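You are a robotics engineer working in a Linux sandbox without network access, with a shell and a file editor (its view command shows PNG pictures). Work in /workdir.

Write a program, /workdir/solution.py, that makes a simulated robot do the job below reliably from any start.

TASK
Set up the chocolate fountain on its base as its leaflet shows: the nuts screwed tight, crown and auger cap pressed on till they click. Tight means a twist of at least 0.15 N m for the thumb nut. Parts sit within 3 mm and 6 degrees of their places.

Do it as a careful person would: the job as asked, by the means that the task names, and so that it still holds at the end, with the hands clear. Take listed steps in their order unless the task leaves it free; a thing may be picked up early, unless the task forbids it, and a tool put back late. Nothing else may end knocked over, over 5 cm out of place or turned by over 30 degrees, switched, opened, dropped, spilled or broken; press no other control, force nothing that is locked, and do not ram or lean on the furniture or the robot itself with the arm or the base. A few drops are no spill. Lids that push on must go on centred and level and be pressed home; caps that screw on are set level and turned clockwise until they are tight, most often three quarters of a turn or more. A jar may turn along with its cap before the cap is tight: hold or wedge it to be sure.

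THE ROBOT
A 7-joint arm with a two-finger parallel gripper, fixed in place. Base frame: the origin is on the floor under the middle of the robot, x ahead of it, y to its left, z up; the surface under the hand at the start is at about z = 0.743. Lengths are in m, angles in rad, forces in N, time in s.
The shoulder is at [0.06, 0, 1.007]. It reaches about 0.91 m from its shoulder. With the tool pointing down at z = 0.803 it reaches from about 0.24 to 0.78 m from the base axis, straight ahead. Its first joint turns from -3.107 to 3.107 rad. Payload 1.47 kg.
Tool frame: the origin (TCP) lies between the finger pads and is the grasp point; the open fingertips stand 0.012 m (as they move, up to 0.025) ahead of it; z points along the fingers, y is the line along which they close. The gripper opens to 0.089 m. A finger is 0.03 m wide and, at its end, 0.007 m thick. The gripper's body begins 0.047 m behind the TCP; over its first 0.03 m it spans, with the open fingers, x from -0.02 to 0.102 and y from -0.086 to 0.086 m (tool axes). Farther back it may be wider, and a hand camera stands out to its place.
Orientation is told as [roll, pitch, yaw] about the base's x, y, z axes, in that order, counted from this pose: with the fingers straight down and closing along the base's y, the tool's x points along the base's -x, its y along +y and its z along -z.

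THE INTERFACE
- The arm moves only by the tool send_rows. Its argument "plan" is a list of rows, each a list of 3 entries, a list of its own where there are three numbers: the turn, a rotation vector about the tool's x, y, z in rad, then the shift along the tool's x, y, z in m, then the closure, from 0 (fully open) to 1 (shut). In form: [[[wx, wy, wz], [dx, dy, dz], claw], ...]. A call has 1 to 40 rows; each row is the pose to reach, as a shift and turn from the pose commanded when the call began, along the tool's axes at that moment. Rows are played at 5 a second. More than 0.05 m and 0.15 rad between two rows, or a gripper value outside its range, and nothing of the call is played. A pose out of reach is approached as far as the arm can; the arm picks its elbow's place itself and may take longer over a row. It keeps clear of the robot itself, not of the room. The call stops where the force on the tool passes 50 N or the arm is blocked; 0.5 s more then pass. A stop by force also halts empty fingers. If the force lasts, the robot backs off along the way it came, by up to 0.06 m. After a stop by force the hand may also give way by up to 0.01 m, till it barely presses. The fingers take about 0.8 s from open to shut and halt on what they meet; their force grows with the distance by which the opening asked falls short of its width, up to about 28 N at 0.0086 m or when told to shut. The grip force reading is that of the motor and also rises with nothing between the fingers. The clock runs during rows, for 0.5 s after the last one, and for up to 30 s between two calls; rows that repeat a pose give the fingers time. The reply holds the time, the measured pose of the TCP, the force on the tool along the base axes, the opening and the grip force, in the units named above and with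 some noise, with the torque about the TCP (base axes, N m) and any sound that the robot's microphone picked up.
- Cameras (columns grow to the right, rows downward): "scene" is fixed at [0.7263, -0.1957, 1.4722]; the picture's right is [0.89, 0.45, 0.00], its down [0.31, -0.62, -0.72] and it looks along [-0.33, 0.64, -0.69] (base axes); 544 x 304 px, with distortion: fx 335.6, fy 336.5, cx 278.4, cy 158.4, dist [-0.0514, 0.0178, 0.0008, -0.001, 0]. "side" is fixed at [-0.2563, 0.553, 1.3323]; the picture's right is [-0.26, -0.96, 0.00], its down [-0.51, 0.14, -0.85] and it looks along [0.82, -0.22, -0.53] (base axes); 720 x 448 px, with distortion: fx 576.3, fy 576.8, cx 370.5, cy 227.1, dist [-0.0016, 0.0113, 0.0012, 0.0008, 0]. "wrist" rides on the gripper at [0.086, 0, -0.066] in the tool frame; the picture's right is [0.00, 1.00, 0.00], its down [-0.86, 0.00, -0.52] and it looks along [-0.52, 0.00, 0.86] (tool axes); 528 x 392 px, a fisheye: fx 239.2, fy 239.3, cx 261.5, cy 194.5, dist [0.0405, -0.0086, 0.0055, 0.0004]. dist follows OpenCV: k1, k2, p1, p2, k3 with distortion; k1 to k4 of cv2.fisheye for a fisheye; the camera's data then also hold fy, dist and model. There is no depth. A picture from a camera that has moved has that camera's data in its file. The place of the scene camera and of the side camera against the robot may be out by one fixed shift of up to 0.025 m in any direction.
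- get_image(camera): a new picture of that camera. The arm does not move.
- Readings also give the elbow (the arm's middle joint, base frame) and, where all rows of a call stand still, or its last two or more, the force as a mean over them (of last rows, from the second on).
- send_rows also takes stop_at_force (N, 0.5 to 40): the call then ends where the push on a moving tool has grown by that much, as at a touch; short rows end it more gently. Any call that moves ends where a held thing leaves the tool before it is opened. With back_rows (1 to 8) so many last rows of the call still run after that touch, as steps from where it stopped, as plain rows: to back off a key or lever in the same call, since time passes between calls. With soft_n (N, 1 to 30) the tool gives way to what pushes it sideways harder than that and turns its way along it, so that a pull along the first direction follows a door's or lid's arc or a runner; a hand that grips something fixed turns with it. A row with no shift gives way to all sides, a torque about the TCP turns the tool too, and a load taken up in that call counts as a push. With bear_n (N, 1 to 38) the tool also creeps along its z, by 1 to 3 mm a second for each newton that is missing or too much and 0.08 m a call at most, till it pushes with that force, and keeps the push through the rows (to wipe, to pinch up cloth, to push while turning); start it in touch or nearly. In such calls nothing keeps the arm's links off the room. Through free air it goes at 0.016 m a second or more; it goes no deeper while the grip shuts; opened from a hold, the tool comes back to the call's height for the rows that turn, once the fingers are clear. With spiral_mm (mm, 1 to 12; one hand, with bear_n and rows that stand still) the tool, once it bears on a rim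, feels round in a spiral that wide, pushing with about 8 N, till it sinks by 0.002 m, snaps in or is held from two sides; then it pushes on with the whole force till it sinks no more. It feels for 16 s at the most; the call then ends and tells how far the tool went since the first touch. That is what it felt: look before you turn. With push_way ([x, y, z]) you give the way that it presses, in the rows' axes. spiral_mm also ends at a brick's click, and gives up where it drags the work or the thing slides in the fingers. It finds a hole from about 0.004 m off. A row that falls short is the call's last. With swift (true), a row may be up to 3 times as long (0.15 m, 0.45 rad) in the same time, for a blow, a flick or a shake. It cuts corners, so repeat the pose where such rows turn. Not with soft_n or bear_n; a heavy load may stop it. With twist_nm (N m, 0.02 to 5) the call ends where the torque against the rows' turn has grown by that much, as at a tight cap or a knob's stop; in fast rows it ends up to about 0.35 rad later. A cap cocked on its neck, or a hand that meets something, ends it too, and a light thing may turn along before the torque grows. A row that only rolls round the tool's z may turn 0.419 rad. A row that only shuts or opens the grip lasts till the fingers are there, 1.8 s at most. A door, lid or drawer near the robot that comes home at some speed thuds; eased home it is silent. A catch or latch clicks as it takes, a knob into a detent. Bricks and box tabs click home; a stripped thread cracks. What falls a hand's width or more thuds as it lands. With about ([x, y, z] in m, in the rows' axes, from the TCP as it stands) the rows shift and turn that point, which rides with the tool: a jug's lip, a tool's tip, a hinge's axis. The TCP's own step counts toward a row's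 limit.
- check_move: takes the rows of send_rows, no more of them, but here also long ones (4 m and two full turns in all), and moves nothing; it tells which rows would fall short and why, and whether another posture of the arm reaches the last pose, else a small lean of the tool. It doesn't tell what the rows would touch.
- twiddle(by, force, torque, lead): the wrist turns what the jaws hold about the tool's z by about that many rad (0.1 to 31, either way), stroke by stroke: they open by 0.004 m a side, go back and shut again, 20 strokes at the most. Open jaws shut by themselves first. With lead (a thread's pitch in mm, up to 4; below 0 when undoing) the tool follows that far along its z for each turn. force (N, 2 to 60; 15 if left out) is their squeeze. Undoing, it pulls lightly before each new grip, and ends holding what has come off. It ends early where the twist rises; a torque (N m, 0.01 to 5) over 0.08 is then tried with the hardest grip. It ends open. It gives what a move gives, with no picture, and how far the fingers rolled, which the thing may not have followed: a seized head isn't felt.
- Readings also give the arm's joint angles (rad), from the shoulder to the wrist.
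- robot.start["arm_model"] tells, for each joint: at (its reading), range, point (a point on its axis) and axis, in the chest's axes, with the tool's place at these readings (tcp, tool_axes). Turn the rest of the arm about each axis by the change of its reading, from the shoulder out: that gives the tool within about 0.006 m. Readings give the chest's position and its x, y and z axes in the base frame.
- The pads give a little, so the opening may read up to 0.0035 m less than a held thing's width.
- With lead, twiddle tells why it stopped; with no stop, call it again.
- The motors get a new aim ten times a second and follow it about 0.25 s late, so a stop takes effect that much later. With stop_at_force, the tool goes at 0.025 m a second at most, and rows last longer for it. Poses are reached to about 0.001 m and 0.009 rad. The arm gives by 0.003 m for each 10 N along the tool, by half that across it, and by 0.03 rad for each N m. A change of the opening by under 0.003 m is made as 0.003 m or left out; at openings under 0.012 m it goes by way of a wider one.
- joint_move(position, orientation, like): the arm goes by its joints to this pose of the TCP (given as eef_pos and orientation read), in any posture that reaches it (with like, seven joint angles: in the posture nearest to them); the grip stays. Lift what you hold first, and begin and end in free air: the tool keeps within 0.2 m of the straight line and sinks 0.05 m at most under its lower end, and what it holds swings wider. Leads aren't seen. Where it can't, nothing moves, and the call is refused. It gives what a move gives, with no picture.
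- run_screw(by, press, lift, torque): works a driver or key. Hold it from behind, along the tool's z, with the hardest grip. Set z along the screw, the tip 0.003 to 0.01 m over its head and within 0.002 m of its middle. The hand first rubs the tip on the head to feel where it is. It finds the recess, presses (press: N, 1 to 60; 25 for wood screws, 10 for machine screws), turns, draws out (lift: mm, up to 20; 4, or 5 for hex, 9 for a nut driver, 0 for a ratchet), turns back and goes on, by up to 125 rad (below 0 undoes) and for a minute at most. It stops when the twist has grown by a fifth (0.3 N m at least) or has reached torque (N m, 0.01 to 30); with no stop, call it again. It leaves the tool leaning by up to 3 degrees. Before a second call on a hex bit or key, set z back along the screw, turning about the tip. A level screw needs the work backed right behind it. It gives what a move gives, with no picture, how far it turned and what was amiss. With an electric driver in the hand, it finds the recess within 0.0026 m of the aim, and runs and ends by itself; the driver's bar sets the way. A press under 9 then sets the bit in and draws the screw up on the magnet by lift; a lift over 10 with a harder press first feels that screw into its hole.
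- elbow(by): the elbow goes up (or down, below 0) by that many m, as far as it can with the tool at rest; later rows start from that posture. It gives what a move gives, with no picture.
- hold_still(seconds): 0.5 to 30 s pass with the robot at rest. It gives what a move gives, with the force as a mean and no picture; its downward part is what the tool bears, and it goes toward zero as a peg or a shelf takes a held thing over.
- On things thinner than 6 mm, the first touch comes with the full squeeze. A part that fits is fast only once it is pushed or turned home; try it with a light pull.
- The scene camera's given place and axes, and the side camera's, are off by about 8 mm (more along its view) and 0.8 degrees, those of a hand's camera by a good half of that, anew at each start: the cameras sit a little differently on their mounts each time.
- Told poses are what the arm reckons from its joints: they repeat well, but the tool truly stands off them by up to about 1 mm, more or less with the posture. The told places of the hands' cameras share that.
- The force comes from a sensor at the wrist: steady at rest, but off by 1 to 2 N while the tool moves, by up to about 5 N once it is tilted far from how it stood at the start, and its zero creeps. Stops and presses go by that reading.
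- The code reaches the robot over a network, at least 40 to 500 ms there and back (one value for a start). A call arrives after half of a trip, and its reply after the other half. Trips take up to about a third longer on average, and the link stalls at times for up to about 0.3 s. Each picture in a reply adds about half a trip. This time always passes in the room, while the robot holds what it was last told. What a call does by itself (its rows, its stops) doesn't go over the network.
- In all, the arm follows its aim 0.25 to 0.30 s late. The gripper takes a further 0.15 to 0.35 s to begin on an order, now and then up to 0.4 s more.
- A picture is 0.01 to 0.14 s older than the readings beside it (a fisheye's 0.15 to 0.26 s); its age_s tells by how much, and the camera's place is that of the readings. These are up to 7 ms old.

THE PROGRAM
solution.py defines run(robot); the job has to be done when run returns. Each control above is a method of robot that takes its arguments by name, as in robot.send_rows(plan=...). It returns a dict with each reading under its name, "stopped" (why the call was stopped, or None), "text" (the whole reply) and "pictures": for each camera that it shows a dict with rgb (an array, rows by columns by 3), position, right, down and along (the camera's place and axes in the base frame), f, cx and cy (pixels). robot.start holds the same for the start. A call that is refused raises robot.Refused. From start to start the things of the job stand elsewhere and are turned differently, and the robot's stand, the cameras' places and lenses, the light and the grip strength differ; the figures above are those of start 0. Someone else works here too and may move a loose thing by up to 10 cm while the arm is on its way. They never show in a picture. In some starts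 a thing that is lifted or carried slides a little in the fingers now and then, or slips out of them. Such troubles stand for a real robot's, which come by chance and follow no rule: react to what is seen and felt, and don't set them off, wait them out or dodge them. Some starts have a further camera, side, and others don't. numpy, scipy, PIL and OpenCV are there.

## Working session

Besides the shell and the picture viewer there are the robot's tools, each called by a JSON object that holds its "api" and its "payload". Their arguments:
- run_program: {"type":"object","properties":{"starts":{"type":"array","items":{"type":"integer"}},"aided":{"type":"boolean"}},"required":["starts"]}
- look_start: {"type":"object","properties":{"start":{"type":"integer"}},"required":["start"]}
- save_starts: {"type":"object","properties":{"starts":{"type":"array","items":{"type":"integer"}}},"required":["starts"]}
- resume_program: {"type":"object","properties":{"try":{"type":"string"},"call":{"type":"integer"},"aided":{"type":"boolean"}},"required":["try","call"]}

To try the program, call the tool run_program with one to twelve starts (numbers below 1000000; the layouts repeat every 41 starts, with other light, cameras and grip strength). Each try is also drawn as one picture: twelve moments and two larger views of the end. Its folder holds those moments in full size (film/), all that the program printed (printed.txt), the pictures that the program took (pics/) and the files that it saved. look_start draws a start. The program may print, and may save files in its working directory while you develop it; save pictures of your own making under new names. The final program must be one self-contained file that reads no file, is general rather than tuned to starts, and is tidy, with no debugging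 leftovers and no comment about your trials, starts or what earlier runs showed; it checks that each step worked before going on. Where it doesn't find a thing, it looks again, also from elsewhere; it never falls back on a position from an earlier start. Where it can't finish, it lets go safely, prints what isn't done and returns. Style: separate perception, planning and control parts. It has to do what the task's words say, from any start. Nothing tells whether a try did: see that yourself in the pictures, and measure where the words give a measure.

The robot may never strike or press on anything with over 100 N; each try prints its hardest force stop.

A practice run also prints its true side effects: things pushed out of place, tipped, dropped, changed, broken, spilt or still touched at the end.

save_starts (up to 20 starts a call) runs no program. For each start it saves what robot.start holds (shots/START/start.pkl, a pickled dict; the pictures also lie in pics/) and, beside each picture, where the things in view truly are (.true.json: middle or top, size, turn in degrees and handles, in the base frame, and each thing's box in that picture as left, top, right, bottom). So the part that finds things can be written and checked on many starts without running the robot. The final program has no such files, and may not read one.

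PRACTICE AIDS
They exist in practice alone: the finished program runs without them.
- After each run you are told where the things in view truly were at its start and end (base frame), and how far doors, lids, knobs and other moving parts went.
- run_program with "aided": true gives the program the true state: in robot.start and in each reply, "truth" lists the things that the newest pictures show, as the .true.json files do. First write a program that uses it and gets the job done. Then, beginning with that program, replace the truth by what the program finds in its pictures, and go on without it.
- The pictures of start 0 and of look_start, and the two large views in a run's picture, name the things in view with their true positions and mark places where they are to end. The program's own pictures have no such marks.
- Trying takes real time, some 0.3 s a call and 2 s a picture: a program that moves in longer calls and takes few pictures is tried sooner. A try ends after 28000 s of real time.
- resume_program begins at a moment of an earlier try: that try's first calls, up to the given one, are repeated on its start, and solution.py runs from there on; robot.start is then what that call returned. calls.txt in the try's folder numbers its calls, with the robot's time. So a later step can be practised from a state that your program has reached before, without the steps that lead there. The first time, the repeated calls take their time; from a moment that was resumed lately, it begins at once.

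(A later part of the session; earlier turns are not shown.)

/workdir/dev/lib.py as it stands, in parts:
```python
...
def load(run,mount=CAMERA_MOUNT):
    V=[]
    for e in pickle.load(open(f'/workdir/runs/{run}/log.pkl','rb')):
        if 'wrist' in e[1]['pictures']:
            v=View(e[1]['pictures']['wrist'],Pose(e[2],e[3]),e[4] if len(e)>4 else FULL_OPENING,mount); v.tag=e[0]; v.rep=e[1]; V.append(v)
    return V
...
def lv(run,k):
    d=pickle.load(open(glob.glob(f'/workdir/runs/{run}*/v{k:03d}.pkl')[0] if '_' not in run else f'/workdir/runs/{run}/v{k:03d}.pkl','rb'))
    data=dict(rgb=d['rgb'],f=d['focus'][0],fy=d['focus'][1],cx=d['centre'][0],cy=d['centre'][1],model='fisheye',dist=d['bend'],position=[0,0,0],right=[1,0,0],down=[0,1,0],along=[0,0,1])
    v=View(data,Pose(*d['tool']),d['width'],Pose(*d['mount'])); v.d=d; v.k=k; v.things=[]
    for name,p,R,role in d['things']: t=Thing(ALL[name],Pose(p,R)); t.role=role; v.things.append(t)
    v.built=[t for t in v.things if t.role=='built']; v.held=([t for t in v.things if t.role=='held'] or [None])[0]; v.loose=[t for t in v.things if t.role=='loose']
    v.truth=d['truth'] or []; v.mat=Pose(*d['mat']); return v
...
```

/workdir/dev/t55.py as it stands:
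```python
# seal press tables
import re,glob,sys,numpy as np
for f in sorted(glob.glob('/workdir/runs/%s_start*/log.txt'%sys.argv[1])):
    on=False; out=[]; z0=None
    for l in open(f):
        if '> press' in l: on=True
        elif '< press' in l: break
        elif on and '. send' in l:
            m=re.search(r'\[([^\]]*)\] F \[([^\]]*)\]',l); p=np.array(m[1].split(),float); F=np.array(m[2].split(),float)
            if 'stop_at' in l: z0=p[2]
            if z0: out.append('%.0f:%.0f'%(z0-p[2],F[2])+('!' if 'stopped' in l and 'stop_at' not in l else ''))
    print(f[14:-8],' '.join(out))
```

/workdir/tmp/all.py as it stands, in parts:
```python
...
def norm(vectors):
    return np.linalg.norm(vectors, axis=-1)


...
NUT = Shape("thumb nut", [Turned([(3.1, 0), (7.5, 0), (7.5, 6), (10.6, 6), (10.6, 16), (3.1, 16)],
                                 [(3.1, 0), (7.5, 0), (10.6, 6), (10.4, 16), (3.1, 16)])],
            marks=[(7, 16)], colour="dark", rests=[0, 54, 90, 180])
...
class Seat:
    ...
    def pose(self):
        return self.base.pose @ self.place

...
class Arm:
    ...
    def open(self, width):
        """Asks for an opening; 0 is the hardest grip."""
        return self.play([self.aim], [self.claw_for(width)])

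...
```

```bash
cd /workdir; W=170 dev/L 028_start22 | grep -n "turn_base\|TROUBLE\|DONE\|refind\|fit_fountain" | awk -F: '$1>60' | cut -c1-170 | sed -n '/DONE 3/,/DONE 7/p' | grep -v "^[0-9]*: *[0-9]* [0-9.]* *>.refind" | head -75
```

```text
143: 256 587.4 < fit_next DONE 3 cpu4
155: 272 614.4 = fit_fountain <base [562.3 290.2 815.6] t0.0 y45.3 s0.68> -> <base [563. 288.8 815.3] t0.0 y43.4 s0.68> 0.5013
157: 275 617.5 = fit_fountain <base [563. 288.8 815.3] t0.0 y43.4 s0.68> -> <base [562.8 288.8 815.4] t0.0 y43.6 s0.68> 0.5161
166: 335 802.8 = fit_fountain <base [562.8 288.8 815.4] t0.0 y43.6 s0.68> -> <base [563. 288.5 815.4] t0.0 y43.3 s0.68> 0.4094
169: 335 802.8 < fit_next DONE 4 cpu2
181: 353 837.6 = fit_fountain <base [563. 288.5 815.4] t0.0 y43.3 s0.68> -> <base [562. 289.5 815.2] t0.0 y44.6 s0.68> 0.5405
192: 440 1058.2 = fit_fountain <base [562. 289.5 815.2] t0.0 y44.6 s0.68> -> <base [561.8 289.3 815.5] t0.0 y45.4 s0.68> 0.4563
195: 440 1058.2 < fit_next DONE 5 cpu2
197: 440 1058.2 > turn_base 0.0000 [0.5402, 0.2768, 0.8155]
199: 453 1094.3 = fit_fountain <base [553.9 272.1 815.5] t0.0 y45.4 s0.68> -> <base [556.1 280.9 815.6] t0.0 y43.9 s0.68> 0.6101
200: 453 1094.3 = fit_fountain <base [555.8 280.7 815.5] t0.0 y45.4 s0.68> -> <base [556.1 280.9 815.5] t0.0 y43.8 s0.68> 0.6100
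201: 453 1094.3 < refind_fountain cpu3
202: 453 1094.3 < turn_base cpu4
203: 453 1094.3 > turn_base 0.0000 [0.5401, 0.277, 0.8155]
205: 465 1127.9 = fit_fountain <base [543.3 284.6 815.6] t0.0 y43.9 s0.68> -> <base [552.5 281.8 815.3] t0.0 y44.9 s0.68> 0.5859
206: 465 1127.9 = fit_fountain <base [552.2 281.5 815.6] t0.0 y43.9 s0.68> -> <base [552.5 281.8 815.3] t0.0 y44.9 s0.68> 0.5853
207: 465 1127.9 < refind_fountain cpu3
208: 465 1127.9 < turn_base cpu4
209: 465 1127.9 > turn_base 0.0000 [0.5401, 0.2769, 0.8155]
211: 478 1162.5 = fit_fountain <base [542.9 284.3 815.3] t0.0 y44.9 s0.68> -> <base [551.6 282. 815.8] t0.0 y44.9 s0.68> 0.6139
212: 478 1162.5 = fit_fountain <base [551.4 281.8 815.3] t0.0 y44.9 s0.68> -> <base [551.6 282. 815.8] t0.0 y44.9 s0.68> 0.6145
213: 478 1162.5 < refind_fountain cpu3
214: 478 1162.5 < turn_base cpu4
215: 478 1162.5 > turn_base 0.0000 [0.5401, 0.2769, 0.8155]
217: 492 1205.7 = fit_fountain <base [544.7 285.2 815.8] t0.0 y44.9 s0.68> -> <base [551.6 282.1 815.7] t0.0 y45.1 s0.68> 0.6081
218: 492 1205.7 = fit_fountain <base [551.4 281.9 815.8] t0.0 y44.9 s0.68> -> <base [551.5 282.1 815.7] t0.0 y45.1 s0.68> 0.6086
219: 492 1205.7 < refind_fountain cpu3
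220: 492 1205.7 < turn_base cpu4
221: 492 1205.7 TROUBLE fit_next a stud is out of reach
226: 512 1242.8 = fit_fountain <base [551.5 282.1 815.7] t0.0 y45.1 s0.68> -> <base [551.7 281.7 815.2] t0.0 y44.8 s0.68> 0.5577
227: 512 1242.8 = fit_fountain <base [551.5 281.7 815.7] t0.0 y45.1 s0.68> -> <base [551.7 281.7 815.2] t0.0 y44.8 s0.68> 0.5576
229: 512 1242.8 > turn_base 0.0000 [0.5401, 0.2769, 0.8155]
231: 526 1299.6 = fit_fountain <base [544.6 285.1 815.2] t0.0 y44.8 s0.68> -> <base [551.6 282.1 815.7] t0.0 y45.2 s0.68> 0.6162
232: 526 1299.6 = fit_fountain <base [551.4 282. 815.2] t0.0 y44.8 s0.68> -> <base [551.6 282.1 815.7] t0.0 y45.1 s0.68> 0.6167
233: 526 1299.6 < refind_fountain cpu3
234: 526 1299.6 < turn_base cpu4
235: 526 1299.6 > turn_base 0.0000 [0.5401, 0.2769, 0.8155]
237: 539 1341.1 = fit_fountain <base [544.7 285.3 815.7] t0.0 y45.1 s0.68> -> <base [551.6 282. 815.7] t0.0 y45.2 s0.68> 0.6061
238: 539 1341.1 = fit_fountain <base [551.4 281.9 815.7] t0.0 y45.1 s0.68> -> <base [551.6 282. 815.7] t0.0 y45.2 s0.68> 0.6057
239: 539 1341.1 < refind_fountain cpu3
240: 539 1341.1 < turn_base cpu4
241: 539 1341.1 > turn_base 0.0000 [0.5401, 0.2769, 0.8155]
243: 553 1384.0 = fit_fountain <base [544.7 285.3 815.7] t0.0 y45.2 s0.68> -> <base [551.3 282.3 815.4] t0.0 y45.3 s0.68> 0.6040
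244: 553 1384.0 = fit_fountain <base [551. 282.1 815.7] t0.0 y45.2 s0.68> -> <base [551.3 282.3 815.4] t0.0 y45.3 s0.68> 0.6031
245: 553 1384.0 < refind_fountain cpu3
246: 553 1384.0 < turn_base cpu4
247: 553 1384.0 > turn_base 0.0000 [0.5402, 0.2768, 0.8155]
249: 567 1426.6 = fit_fountain <base [550.2 283.8 815.4] t0.0 y45.3 s0.68> -> <base [551.1 282.2 815.5] t0.0 y45.4 s0.68> 0.5910
250: 567 1426.6 = fit_fountain <base [550.8 282. 815.4] t0.0 y45.3 s0.68> -> <base [551.1 282.2 815.4] t0.0 y45.3 s0.68> 0.5903
251: 567 1426.6 < refind_fountain cpu4
252: 567 1426.6 < turn_base cpu4
253: 567 1426.6 TROUBLE fit_next a stud is out of reach
258: 588 1465.2 = fit_fountain <base [551.1 282.2 815.5] t0.0 y45.4 s0.68> -> <base [551.2 281.9 815.7] t0.0 y45.0 s0.68> 0.5726
259: 588 1465.2 = fit_fountain <base [551.1 281.7 815.5] t0.0 y45.4 s0.68> -> <base [551.2 281.9 815.7] t0.0 y45.0 s0.68> 0.5734
261: 588 1465.2 > turn_base 0.0000 [0.5401, 0.2769, 0.8155]
263: 602 1522.5 = fit_fountain <base [544.5 285. 815.7] t0.0 y45.0 s0.68> -> <base [551.4 282. 815.4] t0.0 y45.5 s0.68> 0.5917
264: 602 1522.5 = fit_fountain <base [551. 281.8 815.7] t0.0 y45.0 s0.68> -> <base [551.4 282. 815.4] t0.0 y45.4 s0.68> 0.5913
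265: 602 1522.5 < refind_fountain cpu3
266: 602 1522.5 < turn_base cpu4
267: 602 1522.5 > turn_base 0.0000 [0.5401, 0.2769, 0.8155]
269: 615 1563.5 = fit_fountain <base [544.5 285.1 815.4] t0.0 y45.5 s0.68> -> <base [551.1 282. 815.6] t0.0 y45.5 s0.68> 0.5976
270: 615 1563.5 = fit_fountain <base [550.8 281.8 815.4] t0.0 y45.5 s0.68> -> <base [551.1 282. 815.6] t0.0 y45.5 s0.68> 0.5977
271: 615 1563.5 < refind_fountain cpu3
272: 615 1563.5 < turn_base cpu4
283: 632 1603.2 = fit_fountain <base [551.1 282. 815.6] t0.0 y45.5 s0.68> -> <base [551.5 282.9 815.4] t0.0 y46.3 s0.68> 0.5190
285: 635 1606.1 = fit_fountain <base [551.5 282.9 815.4] t0.0 y46.3 s0.68> -> <base [551.3 282.7 815.4] t0.0 y46.0 s0.68> 0.5409
294: 766 1910.7 = fit_fountain <base [551.3 282.7 815.4] t0.0 y46.0 s0.68> -> <base [551.1 282.9 815.3] t0.0 y45.8 s0.68> 0.4812
297: 766 1910.7 < fit_next DONE 6 cpu30
299: 766 1910.7 > turn_base_back
300: 766 1910.7 < turn_base_back cpu0
311: 784 1943.5 = fit_fountain <base [551.1 282.9 815.3] t0.0 y45.8 s0.68> -> <base [551.5 283. 815.6] t0.0 y45.4 s0.68> 0.6133
315: 790 1960.0 = fit_fountain <base [551.5 283. 815.6] t0.0 y45.4 s0.68> -> <base [551.1 283. 815.9] t0.0 y45.0 s0.68> 0.5902
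320: 796 1969.3 = fit_fountain <base [551.1 283. 815.9] t0.0 y45.0 s0.68> -> <base [551. 282.8 816.3] t0.0 y44.8 s0.68> 0.5402
323: 796 1969.3 < fit_next DONE 7 cpu3
```

```bash
cd /workdir; awk '$1>=453 && $1<=473' runs/028_start22/log.txt | sed 's/ q \[[^]]*\]//' | cut -c1-170 | head -36; grep -m2 "> pick <auger" runs/028_start22/log.txt; awk '$1>=465 && $1<=466' runs/028_start22/log.txt | grep view
```

```text
 453 1094.3     view 65
 453 1094.3     = fit_fountain <base [553.9 272.1 815.5] t0.0 y45.4 s0.68> -> <base [556.1 280.9 815.6] t0.0 y43.9 s0.68> 0.6101
 453 1094.3     = fit_fountain <base [555.8 280.7 815.5] t0.0 y45.4 s0.68> -> <base [556.1 280.9 815.5] t0.0 y43.8 s0.68> 0.6100
 453 1094.3    < refind_fountain   cpu3
 453 1094.3   < turn_base   cpu4
 453 1094.3   > turn_base 0.0000 [0.5401, 0.277, 0.8155]
 453 1094.3    > travel P[438.5 314.9 869.2]h74/43 0.0190
 454 1103.7     . send 22  [437.8 314.8 869.2] F [ 0.7 -0.3 -1. ] T0.03 h-106.0 w 18.7 g 0 e1.29
 454 1103.7    < travel   cpu0
 455 1106.4    . send 10 {'stop_at_force': 5} [464.6 307.9 840.3] F [ 0.8  0.1 -0.3] T-0.01 h-106.0 w 18.7 g 0 e1.28
 456 1107.9    . send 1  [464.4 307.9 840.3] F [ 0.6  0.  -0.5] T0.07 h-105.9 w 4.4 g 26 e1.28
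 457 1110.7    . send 10  [460.8 307.3 840. ] F [15.8 -1.5 -0.3] T0.45 h-105.9 w 4.4 g 27 e1.28
 458 1112.4    . send 1  [460.8 307.3 839.9] F [ 1.   0.  -0.6] T0.00 h-106.2 w 18.7 g 0 e1.28
 459 1114.1    . send 5  [425.6 318.7 868.9] F [ 1.3 -0.2 -0.8] T0.01 h-106.1 w 18.7 g 0 e1.29
 459 1114.1    > refind_fountain
 459 1114.1     > travel P[ 403.2  320.9 1014.3]h-15/41 0.0888
 460 1119.5      . send 18  [ 403.1  320.7 1014.6] F [ 0.6  0.  -0.8] T0.00 h165.6 w 88.9 g 0 e1.30
 460 1119.5     < travel   cpu0
 461 1120.6     . hold 0  [ 403.1  320.7 1014.5] F [ 1.  -0.1 -1. ] T0.00 h165.7 w 88.9 g 0 e1.30
 462 1120.6     view 66
 462 1120.6     > travel P[ 507.   144.5 1014.3]h75/41 0.0888
 463 1126.7      . send 24  [ 507.3  144.5 1014.5] F [ 0.9  0.  -0.5] T0.10 h-104.5 w 88.9 g 0 e1.30
 463 1126.7     < travel   cpu0
 464 1127.9     . hold 0  [ 507.2  144.5 1014.4] F [ 0.9 -0.2 -0.4] T0.10 h-104.5 w 88.9 g 0 e1.30
 465 1127.9     view 67
 465 1127.9     = fit_fountain <base [543.3 284.6 815.6] t0.0 y43.9 s0.68> -> <base [552.5 281.8 815.3] t0.0 y44.9 s0.68> 0.5859
 465 1127.9     = fit_fountain <base [552.2 281.5 815.6] t0.0 y43.9 s0.68> -> <base [552.5 281.8 815.3] t0.0 y44.9 s0.68> 0.5853
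 465 1127.9    < refind_fountain   cpu3
 465 1127.9   < turn_base   cpu4
 465 1127.9   > turn_base 0.0000 [0.5401, 0.2769, 0.8155]
 465 1127.9    > travel P[434.3 313.7 869. ]h75/43 0.0190
 466 1137.1     . send 22  [433.4 314.3 869.5] F [ 1.1 -0.4 -0.8] T0.02 h-105.0 w 19.5 g 0 e1.29
 467 1138.4     . send 3  [435.  314.2 869.4] F [ 1.1  0.  -0.3] T-0.01 h-105.1 w 19.5 g 0 e1.29
 467 1138.4    < travel   cpu0
 468 1141.3    . send 11 {'stop_at_force': 5} [460.9 306.5 839.5] F [ 1.1  0.3 -0.9] T-0.03 h-105.1 w 19.5 g 0 e1.28
 469 1142.6    . send 1  [460.7 306.6 839.5] F [ 0.5  0.2 -0.7] T0.08 h-104.9 w 4.4 g 26 e1.28
 190  472.2   > pick <auger [415.  320.2 743.7] t0.0 y-44.3 s0.56> seat[562.4 289.8 825.6]
 975 2324.5   > pick <auger cap [718.5 229.2 743.8] t3.4 s0.85> seat[550.5 282.2 973.2]
 465 1127.9     view 67
```

```bash
cd /workdir; cat > dev/t58.py <<'E'
import re,glob,numpy as np
np.set_printoptions(suppress=True,precision=0)
for f in sorted(glob.glob('/workdir/runs/02[78]_start*/log.txt')):
    L=open(f).read().split('\n'); last=None; n=0
    for i,l in enumerate(L):
        m=re.search(r'= fit_fountain <base \[([^]]*)\] t[\d.]+ y([-\d.]+).*-> <base \[([^]]*)\] t[\d.]+ y([-\d.]+)',l)
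        if m: last=(np.array(m[3].split(),float)[:2],float(m[4]))
        t=re.search(r'> turn_base ([-\d.]+) \[([^]]*)\]',l)
        if t and n<4:
            n+=1
            for k in L[i:i+80]:
                m=re.search(r'= fit_fountain <base \[([^]]*)\] t[\d.]+ y([-\d.]+).*-> <base \[([^]]*)\] t[\d.]+ y([-\d.]+)',k)
                if m:
                    pred,got=np.array(m[1].split(),float)[:2],np.array(m[3].split(),float)[:2]; want=np.array(t[2].split(','),float)[:2]*1e3
                    print(f.split('/')[3],'ang %4.0f'%np.degrees(float(t[1])),'pred %4.0f got %4.0f'%(float(m[2])-last[1],float(m[4])-last[1]),'want',want-last[0],'pred',pred-last[0],'got',got-last[0],'err %.0f'%np.linalg.norm(pred-got)); break
E
python3 dev/t58.py | head -60
```

```text
027_start10 ang   70 pred   55 got   50 want [-22. -13.] pred [-21. -17.] got [-25. -23.] err 7
027_start10 ang  -51 pred  -55 got  -46 want [27. 22.] pred [25. 23.] got [21. 43.] err 20
027_start11 ang   70 pred   55 got   54 want [-22. -11.] pred [-23. -15.] got [-32.  -7.] err 12
027_start11 ang  -55 pred  -58 got  -57 want [33.  7.] pred [-5.  1.] got [-7. -8.] err 9
027_start11 ang    2 pred    6 got    5 want [40. 15.] pred [15. 24.] got [14. 11.] err 13
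027_start12 ang   70 pred   55 got   54 want [-20. -14.] pred [-20. -18.] got [-28. -15.] err 8
027_start12 ang  -54 pred  -58 got  -19 want [29. 15.] pred [28. 18.] got [30. 29.] err 11
027_start12 ang   -6 pred   -9 got  -14 want [ 13. -29.] pred [  8. -29.] got [ 12. -12.] err 17
027_start13 ang    0 pred    0 got   -0 want [-20. -16.] pred [ -5. -18.] got [ -3. -10.] err 9
027_start14 ang  -70 pred  -55 got  -57 want [-18. -17.] pred [-21. -16.] got [-15. -33.] err 18
027_start14 ang   57 pred   61 got   55 want [14. 33.] pred [18. 31.] got [31. 18.] err 18
027_start16 ang   70 pred   55 got   51 want [-21. -13.] pred [ 5. -0.] got [ 13. -13.] err 15
027_start16 ang   20 pred   24 got   26 want [-35.   0.] pred [-32.   1.] got [-24.   4.] err 9
027_start16 ang  -77 pred  -60 got  -59 want [12.  9.] pred [-5.  1.] got [ -8. -11.] err 12
027_start16 ang  -18 pred  -21 got  -19 want [20. 19.] pred [14. 12.] got [14. 15.] err 3
027_start24 ang   70 pred   55 got   53 want [-20. -14.] pred [-20. -18.] got [-26. -18.] err 6
027_start24 ang  -56 pred  -60 got  -25 want [30. 15.] pred [28. 18.] got [30. 30.] err 12
027_start24 ang   -7 pred  -10 got  -13 want [ 13. -30.] pred [  8. -30.] got [  7. -15.] err 15
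028_start12 ang   60 pred   48 got   41 want [-20. -14.] pred [-20. -17.] got [-26. -18.] err 6
028_start12 ang   20 pred   24 got   21 want [6. 3.] pred [10.  5.] got [16. -4.] err 10
028_start12 ang  -62 pred  -49 got  -41 want [ 4. 15.] pred [ 6. 19.] got [-3. 30.] err 14
028_start12 ang  -21 pred  -25 got  -23 want [  6. -15.] pred [ -4. -17.] got [ -2. -28.] err 12
028_start14 ang  -70 pred  -55 got  -30 want [-18. -17.] pred [-21. -16.] got [-22. -22.] err 5
028_start14 ang   60 pred   64 got   59 want [ 6. 39.] pred [18. 29.] got [33. 15.] err 20
028_start14 ang    1 pred    4 got    8 want [-26.  24.] pred [-26.  21.] got [-12.  16.] err 15
028_start15 ang   50 pred   54 got   51 want [-20. -14.] pred [-21. -17.] got [-26. -13.] err 6
028_start15 ang  -52 pred  -56 got  -64 want [27. 12.] pred [26. 16.] got [31. 28.] err 14
028_start15 ang   -6 pred  -10 got  -13 want [ 11. -29.] pred [  7. -28.] got [  7. -14.] err 14
028_start17 ang   70 pred   55 got   54 want [-20. -14.] pred [-20. -18.] got [-26. -17.] err 6
028_start17 ang  -55 pred  -58 got -108 want [20. 11.] pred [20. 15.] got [19. 12.] err 3
028_start17 ang   -6 pred  -10 got  -12 want [ 16. -29.] pred [  8. -30.] got [  9. -19.] err 11
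028_start18 ang    0 pred    0 got    0 want [-21. -14.] pred [-19.   1.] got [-11.  -0.] err 8
028_start18 ang    0 pred    0 got   -0 want [-10. -14.] pred [ -3. -14.] got [-2. -5.] err 9
028_start19 ang   30 pred   34 got   28 want [-23.  11.] pred [-21.  10.] got [-24.   7.] err 4
028_start19 ang  -30 pred  -33 got  -27 want [23. -9.] pred [21. -8.] got [27. -3.] err 8
028_start22 ang    0 pred    0 got   -2 want [-22. -12.] pred [ -8. -17.] got [-6. -8.] err 9
028_start22 ang    0 pred    0 got    1 want [-16.  -4.] pred [-13.   4.] got [-4.  1.] err 10
028_start22 ang    0 pred    0 got    0 want [-12.  -5.] pred [-10.   2.] got [-1.  0.] err 9
028_start22 ang    0 pred    0 got    0 want [-12.  -5.] pred [-7.  3.] got [0. 0.] err 8
028_start25 ang   50 pred   54 got   51 want [-20. -16.] pred [-20. -18.] got [-23. -18.] err 3
028_start25 ang  -51 pred  -55 got  -45 want [23. 18.] pred [22. 20.] got [13. 41.] err 23
028_start26 ang    0 pred    0 got    1 want [-21. -14.] pred [-18.   2.] got [-7. -0.] err 11
028_start6 ang   70 pred   55 got   55 want [-19. -16.] pred [-19. -19.] got [-26. -17.] err 8
028_start6 ang  -58 pred  -46 got  -41 want [28. 12.] pred [27. 15.] got [18. 32.] err 19
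028_start6 ang  -17 pred  -20 got  -19 want [ 10. -19.] pred [ -1. -21.] got [  3. -27.] err 7
```

```bash
cd /workdir; W=150 H=16 dev/T 028 14 6 17 | cut -c1-170 | head -40; grep -c "DONE" runs/028_start6/log.txt; grep "fit_seated <thumb" runs/028_start6/log.txt | cut -c1-170 | head; ls runs/028_start6 | grep -v "^v" | head
```

```text
== 6
 38 > release
 40 > press [0.5705, 0.4192, 0.838] 22 
 56 < press False
 56 > press [0.5705, 0.4192, 0.838] 25 
 74 < press False
 74 > press [0.5705, 0.4192, 0.838] 28 
 94 < press False
 98 = fit_fountain <base [570.8 419. 815. ] t0.0 y45.1 s0.61> 0.5816
 98 = fit_seated <shaft seal [571. 419.2 823.2] t1.9 s0.78> 0.7819
 102 = fit_fountain <base [569.8 418.5 815.1] t0.0 y45.2 s0.61> 0.6510
 102 = fit_seated <shaft seal [570.8 419.1 823. ] t2.4 s0.78> 0.7814
 106 = fit_fountain <base [571.2 418.4 815. ] t0.0 y45.1 s0.61> 0.6310
 106 = fit_seated <shaft seal [571.2 419.1 823.1] t1.8 s0.78> 0.7768
 106 < sits False
 106 TROUBLE fit_next the shaft seal does not sit right
13
 329  693.0    = fit_seated <thumb nut [523.4 431.  819. ] t0.0 s0.50> -> <thumb nut [522.5 433.5 818. ] t2.9 s0.28> 0.2844
 417  935.5    = fit_seated <thumb nut [583.  371.8 818.9] t0.0 s0.44> -> <thumb nut [582.5 371.1 818.8] t2.7 s0.41> 0.4127
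 559 1300.1    = fit_seated <thumb nut [536.6 449.5 819. ] t0.0 s0.56> -> <thumb nut [530.  451.5 818.7] t0.8 s0.46> 0.4622
calls.txt
film
film.png
log.txt
pics
printed.txt
solution.py
```

```bash
cd /workdir; awk '$1>=33 && $1<=140' runs/028_start6/log.txt | sed 's/ q \[[^]]*\]//; s/ e1\.[0-9]*//; s/{.stop_at_force.: 4.0}/G/; s/  */ /g' | grep -v "view\|travel\|hold" | awk '/> press/{n=0} {n++} n<=4 || /press|TROUB|fit_se/ || (n%3==0)' | cut -c1-120 | head -60; grep -n -B22 "TROUBLE" runs/028_start17/log.txt | sed 's/ q \[[^]]*\]//; s/ e1\.[0-9]*//; s/{.stop_at_force.: 4.0}/G/; s/  */ /g' | cut -c1-150 | tail -8; cat runs/028_start17/printed.txt | head
```

```text
 33 88.3 . send 14 [569.9 419.2 874.6] F [-0.1 0.1 -0.3] T0.00 h164.7 w 19.2 g 2
 33 88.3 > lower_to seat[570.4 419. 814.8] 0.0300
 33 88.3 < lower_to h 29.9 cpu0
 34 89.8 . send 3 [570. 419.3 874.8] F [ 0. 0.1 -0.1] T0.01 h164.7 w 19.2 g 2
 36 91.0 = fit_fountain <base [570.4 419. 814.8] t0.0 y44.7 s0.61> -> <base [570.5 419.2 815. ] t0.0 y45.3 s0.61> 0.5758
 37 93.0 > lower_to seat[570.5 419.2 815. ] -0.0020 0.0150 [0.0]
 38 95.9 > release
 40 99.0 < release <shaft seal [570.6 419.7 822.5] t0.1 s0.57> cpu0
 40 99.0 > press [0.5705, 0.4192, 0.838] 22 
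 41 102.7 . send 10 [570.1 419.1 870.8] F [ 0. 0. -0.2] T0.00 h-169.9 w 12.1 g 0
 42 105.5 . send 13 G [570. 419.4 858.8] F [-0.6 -0.6 1.1] T0.02 h-169.9 w 12.1 g 0 stopped in row 10: the force on the 
 43 106.8 . send 2 [570.1 419.5 858.8] F [-0.3 -0.4 2.1] T0.02 h-169.9 w 12.1 g 0
 45 109.3 . send 2 [570.1 419.4 858.7] F [-1.3 -0.3 6.2] T0.01 h-169.9 w 12.1 g 0
 48 113.0 . send 2 [570. 419.4 858.6] F [-2.6 -2.3 12. ] T0.02 h-169.9 w 12.1 g 0
 51 116.7 . send 2 [569.9 419.1 858.6] F [ 0.5 0.5 15.1] T0.02 h-169.9 w 12.1 g 1
 54 120.4 . send 2 [569.8 419.1 858.5] F [-0.8 -1.5 21.5] T0.03 h-169.9 w 12.4 g 0
 56 124.6 < press False cpu0
 56 124.6 > press [0.5705, 0.4192, 0.838] 25 
 57 126.8 . send 6 [570.5 419.1 870.6] F [ 0.1 -0.3 -0.1] T0.00 h-169.9 w 12.1 g 0
 58 129.6 . send 13 G [570.7 419. 858.9] F [-0.4 -0.5 0.4] T0.01 h-169.9 w 12.1 g 0 stopped in row 10: the force on the 
 59 130.8 . send 2 [570.8 419.1 858.8] F [-0.9 -0.9 2.9] T0.01 h-169.9 w 12.1 g 0
 61 133.2 . send 2 [570.8 419.1 858.7] F [-0.6 -1.4 5.1] T0.03 h-169.9 w 12.1 g 0
 64 136.9 . send 2 [570.6 419. 858.7] F [-1. -1.6 10.5] T0.03 h-169.9 w 12.1 g 0
 67 140.6 . send 2 [570.5 418.9 858.6] F [-0.3 -1.1 14.6] T0.03 h-169.9 w 12.1 g 0
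 70 144.3 . send 2 [570.4 418.8 858.6] F [-1.2 -1.7 20.7] T0.03 h-169.9 w 12.4 g 0
 73 148.0 . send 2 [570.3 418.6 858.6] F [-1. -1.7 24.9] T0.03 h-169.9 w 12.4 g 0
 74 151.0 < press False cpu0
 74 151.0 > press [0.5705, 0.4192, 0.838] 28 
 75 153.3 . send 6 [570.5 419.2 870.7] F [-0.1 -0.1 -0.2] T-0.01 h-169.9 w 12.1 g 0
 76 155.9 . send 13 G [569.9 419.6 858.8] F [-0.3 -0.6 0.7] T0.01 h-169.9 w 12.1 g 0 stopped in row 9: the force on the 
 77 157.2 . send 2 [569.9 419.6 858.7] F [-1. -1.3 3. ] T0.02 h-169.9 w 12.4 g 1
 79 159.6 . send 2 [569.9 419.6 858.7] F [-1.6 -1. 5.3] T0.01 h-169.9 w 12.1 g 0
 82 163.3 . send 2 [569.8 419.4 858.6] F [-1.9 -1. 10.8] T0.01 h-169.9 w 12.1 g 1
 85 167.0 . send 2 [569.6 419.3 858.5] F [ 0.3 -0.1 14.6] T0.03 h-169.9 w 12.4 g 0
 88 170.7 . send 2 [569.6 419.3 858.5] F [-2.8 -2.4 21.2] T0.03 h-169.9 w 12.4 g 1
 91 174.4 . send 2 [569.4 418.6 858.2] F [-0.3 -0.3 24.5] T0.03 h-169.9 w 12.7 g 2
 94 180.1 . send 12 [569.9 419.3 866.4] F [ 0.1 -0.3 -0.2] T0.00 h-169.9 w 12.1 g 0
 94 180.1 < press False cpu0
 96 183.2 . send 1 [570.3 418.9 896.8] F [ 0. -0.2 -0.1] T0.00 h-169.9 w 40.0 g 0
 98 184.4 = fit_seated <shaft seal [570.6 419.7 822.5] t0.1 s0.57> -> <shaft seal [571. 419.2 823.2] t1.9 s0.78> 0.7819
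 102 194.8 = fit_fountain <base [570.8 419. 815. ] t0.0 y45.1 s0.61> -> <base [569.8 418.5 815.1] t0.0 y45.2 s0.61> 0.65
 102 194.8 = fit_seated <shaft seal [571. 419.2 823.2] t1.9 s0.78> -> <shaft seal [570.8 419.1 823. ] t2.4 s0.78> 0.7814
 104 209.4 . send 18 [590.3 297.9 838.1] F [0.4 0.6 0.2] T0.07 h-81.0 w 88.7 g 0
 106 210.7 = fit_seated <shaft seal [570.8 419.1 823. ] t2.4 s0.78> -> <shaft seal [571.2 419.1 823.1] t1.8 s0.78> 0.776
 106 210.7 < sits False cpu1
 106 210.7 TROUBLE fit_next the shaft seal does not sit right
 108 214.1 . send 1 [590.4 297.9 838.2] F [0.3 0.5 0.2] T0.06 h-81.0 w 88.7 g 0
 110 224.3 . send 35 [ 460.1 430. 1033.9] F [-0.2 -0.1 -0.8] T0.01 h174.7 w 88.7 g 0
 115 232.3 = fit_fountain <base [570.6 419.1 815. ] t0.0 y45.1 s0.61> -> <base [570.6 419.1 815.1] t0.0 y45.3 s0.61> 0.6
 117 236.0 = fit_fountain <base [570.6 419.1 815.1] t0.0 y45.3 s0.61> -> <base [571.1 419.1 815.2] t0.0 y45.3 s0.61> 0.6
 117 236.0 = fit_seated <shaft seal [571.2 419.1 823.1] t1.8 s0.78> -> <shaft seal [571.4 419. 824.3] t0.2 s0.81> 0.8059
 120 245.8 = fit_fountain <base [571.1 419.1 815.2] t0.0 y45.3 s0.61> -> <base [569.8 418.9 815. ] t0.0 y45.1 s0.61> 0.6
 120 245.8 = fit_seated <shaft seal [571.4 419. 824.3] t0.2 s0.81> -> <shaft seal [571.2 419.4 822.9] t1.7 s0.79> 0.7903
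 122 260.1 . send 18 [590.4 298.2 837.8] F [0.7 0.5 0.4] T0.12 h-80.7 w 88.7 g 0
 124 261.5 = fit_seated <shaft seal [571.2 419.4 822.9] t1.7 s0.79> -> <shaft seal [571.2 419.4 822.9] t1.6 s0.78> 0.783
 124 261.5 < sits False cpu1
 124 261.5 > press [0.571, 0.4185, 0.838] 23 
 125 268.7 . send 27 [570.8 418.1 871. ] F [ 0.1 -0.3 0. ] T0.02 h-169.9 w 12.7 g 0
 126 271.5 . send 13 G [571.2 418.4 858.6] F [ 0.1 -0.5 0.7] T0.02 h-169.9 w 12.4 g 0 stopped in row 10: the force on th
 127 272.7 . send 2 [571.2 418.4 858.5] F [-0.7 -1.1 2.9] T0.03 h-169.8 w 12.4 g 0
652- 391 895.2 = refit <thumb nut [463.3 462.8 743.2] t0.3 s0.44> -> <thumb nut [463.1 463.3 743. ] t2.6 s0.63> True
653- 391 895.2 > travel P[461.3 477.7 798.6]h100/22 0.0345
654- 392 897.7 . send 7 [460.8 477.8 797.8] F [-0.5 -0.3 0.9] T0.03 h-79.0 w 34.5 g 0
655- 392 897.7 < travel cpu0
656- 393 898.9 . hold 0 [460.8 477.8 797.8] F [-0.6 0. 0.9] T0.03 h-79.0 w 34.5 g 0
657- 394 898.9 view 45
658- 394 898.9 = refit <thumb nut [463.1 463.3 743. ] t2.6 s0.63> -> <thumb nut [463.1 463.3 743. ] t2.6 s0.00> False
659: 394 898.9 TROUBLE pick the thumb nut is no longer where it was
Once more: the thumb nut does not go down.
Once more: the thumb nut is no longer where it was.
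time 1729.6 calls 790 views 99
```

```bash
cd /workdir; awk '$1>=88 && $1<=94 || $1>=127 && $1<=185' runs/028_start6/log.txt | sed 's/ q \[[^]]*\]//; s/ e1\.[0-9]*//; s/{.stop_at_force.: 4.0}/G/; s/  */ /g' | grep -v "view\|travel\|hold" | cut -c1-100 | awk '/press/ || /F \[[^]]* (1[5-9]|2[0-9]|3[0-9])\./ || /DONE/' | head -40; python3 dev/t55.py '028' | head -30 | cut -c1-220
```

```text
 88 170.7 . send 2 [569.6 419.3 858.5] F [-2.8 -2.4 21.2] T0.03 h-169.9 w 12.4 g 1
 89 171.9 . send 2 [569.5 419.1 858.5] F [-1.3 -1.1 21.8] T0.04 h-169.9 w 12.4 g 0
 90 173.2 . send 2 [569.5 418.7 858.3] F [-2.2 -2. 24.4] T0.03 h-169.9 w 12.4 g 1
 91 174.4 . send 2 [569.4 418.6 858.2] F [-0.3 -0.3 24.5] T0.03 h-169.9 w 12.7 g 2
 92 175.6 . send 2 [569.4 418.7 858.2] F [-2.1 -2.4 27.4] T0.05 h-169.9 w 12.4 g 2
 93 176.9 . send 2 [569.4 418.6 858.2] F [-2.2 -1.7 28.4] T0.02 h-169.9 w 12.7 g 2
 94 180.1 < press False cpu0
 135 282.7 . send 2 [570.8 418.6 858.3] F [-2.4 -2. 15.1] T0.00 h-169.8 w 12.7 g 0
 136 283.9 . send 2 [570.7 418.4 858.3] F [-1. -0.9 16.9] T0.02 h-169.8 w 12.7 g 0
 137 285.1 . send 2 [570.7 418.3 858.2] F [ 0.2 -0.7 17.8] T0.03 h-169.8 w 12.7 g 0
 138 286.4 . send 2 [570.7 418.4 858.2] F [-0.9 -1.4 20.3] T0.02 h-169.8 w 12.7 g 0
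 139 287.6 . send 2 [570.6 418.2 858.1] F [-1.5 -1.9 21.7] T0.03 h-169.8 w 12.7 g 0
 140 288.9 . send 2 [570.6 418.2 858.1] F [-2.3 -1.7 24.1] T0.03 h-169.8 w 12.7 g 0
 141 291.9 < press False cpu0
 141 291.9 > press [0.571, 0.4185, 0.838] 26 
 157 316.0 < press True cpu0
 161 320.6 < fit_next DONE 1 cpu1
028_start12 0:1 0:2 0:5 0:6 1:7 1:8 1:11 2:12 3:11 3:13 3:15 4:15 5:15 6:15 8:15 -8:-0
028_start14 0:1 0:2 1:4 2:4 2:6 2:8 3:8 3:10 3:10 5:11 7:11 8:11 -8:-0
028_start15 0:1 0:3 0:5 1:7 1:7 3:7 3:8 3:10 4:11 6:11 7:11 8:12 -8:0
028_start17 0:1 0:2 0:5 1:6 1:8 1:9 1:11 1:12 3:12 3:13 3:16 4:17 5:16 6:16 8:16 -8:0
028_start18 0:2 0:2 0:6 2:7 2:8 2:11 2:12 4:12 4:13 4:16 4:17 6:16 8:16 8:17 -8:0
028_start19 0:0 0:2 0:5 4:0 6:0 7:1 7:4 8:5 8:6 9:7 11:6 12:6 14:6 15:6 -8:-0
028_start22 0:0 0:2 2:2 2:4 3:4 4:6 5:6 6:6 8:6 -8:-0
028_start23 
028_start25 0:1 0:2 0:6 0:7 2:6 2:9 2:9 3:9 5:9 6:9 -8:-0
028_start26 0:1 0:3 1:5 2:5 2:6 2:8 4:8 4:10 4:11 6:11 7:10 8:10 -8:-0
028_start28 0:0 0:2 0:4 2:6 2:7 3:9 4:8 5:8 6:8 -8:0
028_start6 0:1 0:2 0:5 0:6 0:8 0:9 0:12 0:12 0:15 0:15 0:18 0:19 0:22 0:22 -8:-0
```

```bash
cd /workdir; grep -n "does not go down\|> recover" runs/028_start17/log.txt | head -3; n=$(grep -m1 "> recover" runs/028_start17/log.txt | awk '{print $1}'); awk -v n=$n '$1>=n-58 && $1<=n' runs/028_start17/log.txt | sed 's/ q \[[^]]*\]//; s/ e1\.[0-9]*//; s/{.stop_at_force.: 4.0}/G/; s/  */ /g; s/stopped in row.*/STOP/' | grep "fit_\|G \|lower\|pick\|refit" | cut -c1-150 | head -40
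```

```text
332: 185  335.5    TROUBLE lower_to the thumb nut does not go down
333: 185  335.5  > recover
660: 394  898.9  > recover
 129 252.0 = refit <thumb nut [525.4 78.5 738.8] t1.2 s0.74> -> <thumb nut [525.1 79.7 739.2] t2.5 s0.67> True
 132 255.7 = refit <thumb nut [525.1 79.7 739.2] t2.5 s0.67> -> <thumb nut [525.3 79.3 739.8] t2.3 s0.51> True
 134 260.7 . send 8 G [535. 67.7 771.6] F [-0.6 -0.3 1.4] T0.01 h129.9 w 34.5 g 0 STOP
 138 265.6 = fit_held <thumb nut [525. 79.5 779.3] t2.3 s0.51> -> <thumb nut [524.8 79.6 779.9] t2.2 s0.50> 0.5046
 138 265.6 < pick cpu1
 141 279.1 > lower_to seat[557.7 394.4 819.5] 0.0190
 141 279.1 < lower_to h 18.7 cpu0
 144 281.6 = fit_held <thumb nut [557.6 394.5 838.1] t0.1 s0.50> -> <thumb nut [557.5 394.5 838.1] t0.4 s0.33> 0.3304
 144 281.6 = fit_fountain <base [605.7 384.5 815.5] t0.0 y48.3 s0.60> -> <base [605.1 384.1 815.2] t0.0 y49.4 s0.60> 0.4684
 147 284.7 = fit_held <thumb nut [556.5 392.7 838.2] t0.2 s0.33> -> <thumb nut [556.4 392.8 838.2] t0.3 s0.36> 0.3551
 147 284.7 = fit_fountain <base [605.1 384.1 815.2] t0.0 y49.4 s0.60> -> <base [605.2 384.2 815.3] t0.0 y49.5 s0.60> 0.4253
 148 286.5 > lower_to seat[557. 393.1 819.3] 0.0040 0.0045
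 149 288.0 . send 7 G [543.1 397.2 866.4] F [ 0. -0.3 0.9] T0.01 h-14.3 w 21.6 g 28 STOP
 152 291.9 . send 7 G [542.7 396.1 866.4] F [0.2 0.1 0.8] T0.01 h-14.3 w 21.6 g 28 STOP
 155 295.8 . send 7 G [544.2 396.7 866. ] F [ 0.1 -0.2 0.8] T0.01 h-14.3 w 21.6 g 28 STOP
 158 299.8 . send 7 G [542.8 398. 866.2] F [0.1 0.2 0.6] T0.01 h-14.3 w 21.6 g 28 STOP
 161 303.7 . send 7 G [542.9 396.1 866.1] F [-0.1 -0.2 0.9] T0.01 h-14.4 w 21.6 g 28 STOP
 164 307.6 . send 7 G [544. 397.2 866.1] F [-0.4 -0.2 1. ] T0.01 h-14.4 w 21.6 g 28 STOP
 167 311.5 . send 7 G [541.8 397.6 865.9] F [-0.1 -0.1 0.9] T0.01 h-14.4 w 21.6 g 29 STOP
 170 315.7 . send 7 G [542. 394.9 865.9] F [-0.3 -0.2 0.9] T0.01 h-14.4 w 21.6 g 28 STOP
 173 319.7 . send 7 G [545.4 396.9 865.9] F [-0.5 -0.2 0.8] T0.02 h-14.4 w 21.6 g 28 STOP
 176 323.6 . send 7 G [542.3 398.3 866.1] F [-0.1 -0.2 0.9] T0.01 h-14.4 w 21.6 g 28 STOP
 179 327.6 . send 7 G [544.4 395.5 866. ] F [-0.2 -0.2 0.9] T0.02 h-14.4 w 21.6 g 28 STOP
 182 331.7 . send 7 G [544.8 398.9 864.7] F [0.6 0.4 0.7] T0.04 h-14.4 w 21.6 g 28 STOP
 185 335.5 . send 7 G [540.5 396.6 865.9] F [-0.1 -0.3 0.7] T0.01 h-14.5 w 21.6 g 28 STOP
 185 335.5 TROUBLE lower_to the thumb nut does not go down
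```

```bash
cd /workdir; awk '$1>=141 && $1<=157' runs/028_start6/log.txt | sed 's/ q \[[^]]*\]//; s/ e1\.[0-9]*//; s/{.stop_at_force.: 4.0}/G/; s/  */ /g' | grep "send" | cut -c1-90 | head -16;  awk '$1>=185 && $1<=225' runs/028_start17/log.txt | sed 's/ q \[[^]]*\]//; s/ e1\.[0-9]*//; s/{.stop_at_force.: 4.0}/G/; s/  */ /g; s/stopped in row.*/STOP/' | grep "fit_\|G \|lower\|pick\|refit\|release" | cut -c1-150 | head -24; awk '$1>=144 && $1<=148' runs/028_start17/log.txt | grep view; python3 - <<'E'
exec(open('/workdir/dev/lib.py').read())
for k in range(14,24):
    v=lv('028_start17',k)
    if v.held and v.held.shape is NUT:
        print(k,v.d['call'],v.held.pose.p*1e3,[(t['name'][-4:],np.array(t['centre'])*1e3,t['yaw'],t['tilt']) for t in v.truth if t['name'] in('fountain base','fountain tower') or t['name']=='thumb nut' and t['centre'][2]>0.77])
E
```

```text
 141 291.9 . send 11 [570.9 418.4 866.8] F [ 0.1 -0.3 -0.2] T0.00 h-169.9 w 12.7 g 0
 142 294.1 . send 6 [570.8 418.3 870.1] F [ 0. -0.3 -0.1] T0.01 h-169.9 w 12.7 g 0
 143 296.9 . send 13 G [570.8 418.6 858.4] F [ 0.3 -0.3 0.7] T0.02 h-169.9 w 12.7 g 0 stop
 144 298.1 . send 2 [570.8 418.6 858.3] F [ 0. -0.5 2.2] T0.02 h-169.9 w 12.4 g 0
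 145 299.3 . send 2 [570.8 418.6 858.3] F [-1.3 -1.3 5.1] T0.03 h-169.9 w 12.4 g 0
 146 300.6 . send 2 [570.8 418.6 858.2] F [-1.8 -2. 6.4] T0.01 h-169.9 w 12.7 g 0
 147 301.8 . send 2 [570.7 418.6 858.1] F [-2.3 -1.5 8.6] T0.01 h-169.8 w 12.7 g 0
 148 303.1 . send 2 [570.6 418.5 858.1] F [-1.5 -1.3 9.4] T0.02 h-169.9 w 12.7 g 0
 149 304.3 . send 2 [570.5 418.4 858. ] F [-0.1 -0.2 10.5] T0.02 h-169.8 w 12.4 g 0
 150 305.6 . send 2 [570.5 418.6 858. ] F [-3.2 -2.7 13. ] T0.02 h-169.8 w 12.7 g 0
 151 306.9 . send 2 [570.4 418.4 857.9] F [-1.8 -1.6 14.7] T0.02 h-169.8 w 12.7 g 0
 152 308.2 . send 2 [570. 417.7 855.8] F [ 0.2 0.2 12.8] T0.01 h-169.8 w 12.7 g 0
 153 309.5 . send 2 [570. 417.8 854.7] F [-0.7 -0.5 13.1] T0.02 h-169.8 w 12.4 g 0
 154 310.7 . send 2 [570.1 418.1 852.9] F [ 0.2 -0.6 13.1] T0.02 h-169.9 w 12.4 g 0
 155 311.9 . send 2 [570. 417.9 852.1] F [ 0.2 -0.6 12.9] T0.01 h-169.9 w 12.4 g 0
 156 313.1 . send 2 [569.9 418. 850.3] F [ 0.2 -0.5 13. ] T0.01 h-169.9 w 12.4 g 0
 185 335.5 . send 7 G [540.5 396.6 865.9] F [-0.1 -0.3 0.7] T0.01 h-14.5 w 21.6 g 28 STOP
 185 335.5 TROUBLE lower_to the thumb nut does not go down
 189 339.8 = fit_held <thumb nut [555.2 392.6 850.2] t0.0 s0.36> -> <thumb nut [555.2 392.6 850.4] t0.4 s0.44> 0.4439
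 196 356.9 = fit_fountain <base [605.2 384.2 815.3] t0.0 y49.5 s0.60> -> <base [605.5 384.6 815.7] t0.0 y44.6 s0.60> 0.5223
 196 356.9 = fit_fountain <base [605.4 384.3 815.3] t0.0 y49.5 s0.60> -> <base [605.5 384.6 815.7] t0.0 y44.6 s0.60> 0.5223
 196 356.9 > fit_next
 198 368.2 . send 20 G [460.4 477.2 775. ] F [-0.5 -0.4 1.1] T-0.01 h-79.8 w 21.6 g 27 STOP
 198 368.2 > release 0.0400
 200 371.1 < release <thumb nut [463.3 462.8 743.2] t0.3 s0.44> cpu0
 200 371.1 > pick <thumb nut [442. 167.1 741.3] t12.5 s0.69> None
 203 376.6 = refit <thumb nut [442. 167.1 741.3] t12.5 s0.69> -> <thumb nut [442.2 167. 741.6] t14.3 s0.57> True
 207 381.8 = refit <thumb nut [442.2 167. 741.6] t14.3 s0.57> -> <thumb nut [442.9 167.4 742.2] t17.9 s0.70> True
 209 386.9 . send 8 G [446.4 169.2 775.4] F [-0.2 -0.2 0.5] T0.01 h-139.6 w 34.5 g 0
 213 391.8 = fit_held <thumb nut [442.5 167.5 781.9] t17.9 s0.70> -> <thumb nut [442.4 167.4 781.9] t18.0 s0.75> 0.7455
 213 391.8 < pick cpu1
 214 398.6 > lower_to seat[558.3 397.6 819.7] 0.0190
 214 398.6 < lower_to h 19.0 cpu0
 217 401.2 = fit_held <thumb nut [558.1 397.6 839.2] t0.4 s0.75> -> <thumb nut [558.1 397.6 839.2] t0.5 s0.38> 0.3773
 217 401.2 = fit_fountain <base [605.5 384.6 815.7] t0.0 y44.6 s0.60> -> <base [605.3 384.1 815.5] t0.0 y43.1 s0.60> 0.4984
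 218 403.2 > lower_to seat[558.4 398.4 819.5] 0.0040 0.0045
 219 404.9 . send 8 G [545.4 403.5 864.5] F [-0.3 0.1 0.9] T0.02 h-18.8 w 21.6 g 28 STOP
 222 409.0 . send 7 G [544.9 404.3 864.7] F [-0.3 0. 0.8] T0.01 h-18.8 w 21.6 g 28 STOP
 225 413.4 . send 7 G [545.8 401.3 855.7] F [ 0.8 -0.7 1.1] T0.01 h-18.8 w 21.6 g 28 STOP
 225 413.4 < lower_to h 5.7 cpu0
 144  281.6    view 25
 147  284.7    view 26
```

```bash
cd /workdir; for s in 17 12 14 15 18 19 25 26 28 6; do echo -n "$s: "; awk '/> turn_base/{exit} /DONE 5/{exit} /DONE/{printf "| "} /= fit_fountain/{match($0,/-> <base [^>]*>/); s=substr($0,RSTART,RLENGTH); match(s,/y[-0-9.]+/); printf "%s ", substr(s,RSTART+1,RLENGTH-1)}' runs/028_start$s/log.txt | cut -c1-200; python3 - <<E
import json,glob
print('      true',{round((t['yaw']+90)%120,1) for f in glob.glob('/workdir/shots/$s/pics/*.true.json') for t in json.load(open(f))['things'] if t['name']=='fountain base'})
E
done
```

```text
17: 44.3 44.7 | 44.8 44.6 | 46.8 47.4 48.3 | 49.4 49.5 44.6 44.6 43.1 42.4 42.8 | 44.0 43.4 43.6 
      true {45.0}
12: 44.8 44.8 45.1 | 45.2 45.6 45.9 | 45.8 46.4 46.7 | 46.1 46.2 46.5 | 47.6 47.6 
      true {45.0}
14: 44.4 44.4 45.3 45.3 45.2 45.2 44.8 45.0 45.1 45.1 44.7 44.6 45.0 44.9 | 44.4 45.0 | 45.6 46.3 46.8 | 46.5 47.4 | 45.5 45.3 
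      true {45.0}
15: 42.5 43.4 | 43.4 43.4 | 44.0 44.6 44.5 45.3 | 43.2 43.1 44.0 | 43.3 43.2 43.3 
      true {43.0}
18: 47.1 47.1 47.1 47.1 47.0 47.0 47.1 47.1 46.9 47.0 46.6 47.1 | 47.5 47.8 | 47.8 47.3 47.2 | 47.3 48.1 | 46.5 46.5 47.5 
      true {47.0}
19: -2.2 -2.4 0.1 | 0.5 -1.1 | -0.3 -1.5 -0.4 -0.7 | -2.0 -1.9 -1.8 | -2.2 -2.3 -2.1 
      true {118.0}
25: 46.8 46.4 | 44.9 46.6 | 47.8 47.0 47.2 | 46.4 46.9 49.2 46.3 | 46.3 45.9 
      true {47.0}
26: 45.5 44.5 | 45.3 45.0 | 44.6 44.9 45.0 44.9 | 45.0 45.4 | 44.7 44.8 44.5 
      true {45.0}
28: -0.3 -0.4 | 0.7 0.0 | 0.0 -0.5 0.7 | 0.0 -2.0 | -0.2 -0.1 
      true {0.0}
6: 45.3 45.1 45.2 45.1 45.3 45.3 45.3 45.1 45.1 45.3 | 45.3 44.5 | 44.4 43.2 43.3 | 42.7 42.7 | 43.7 43.6 43.3 
      true {45.0}
```

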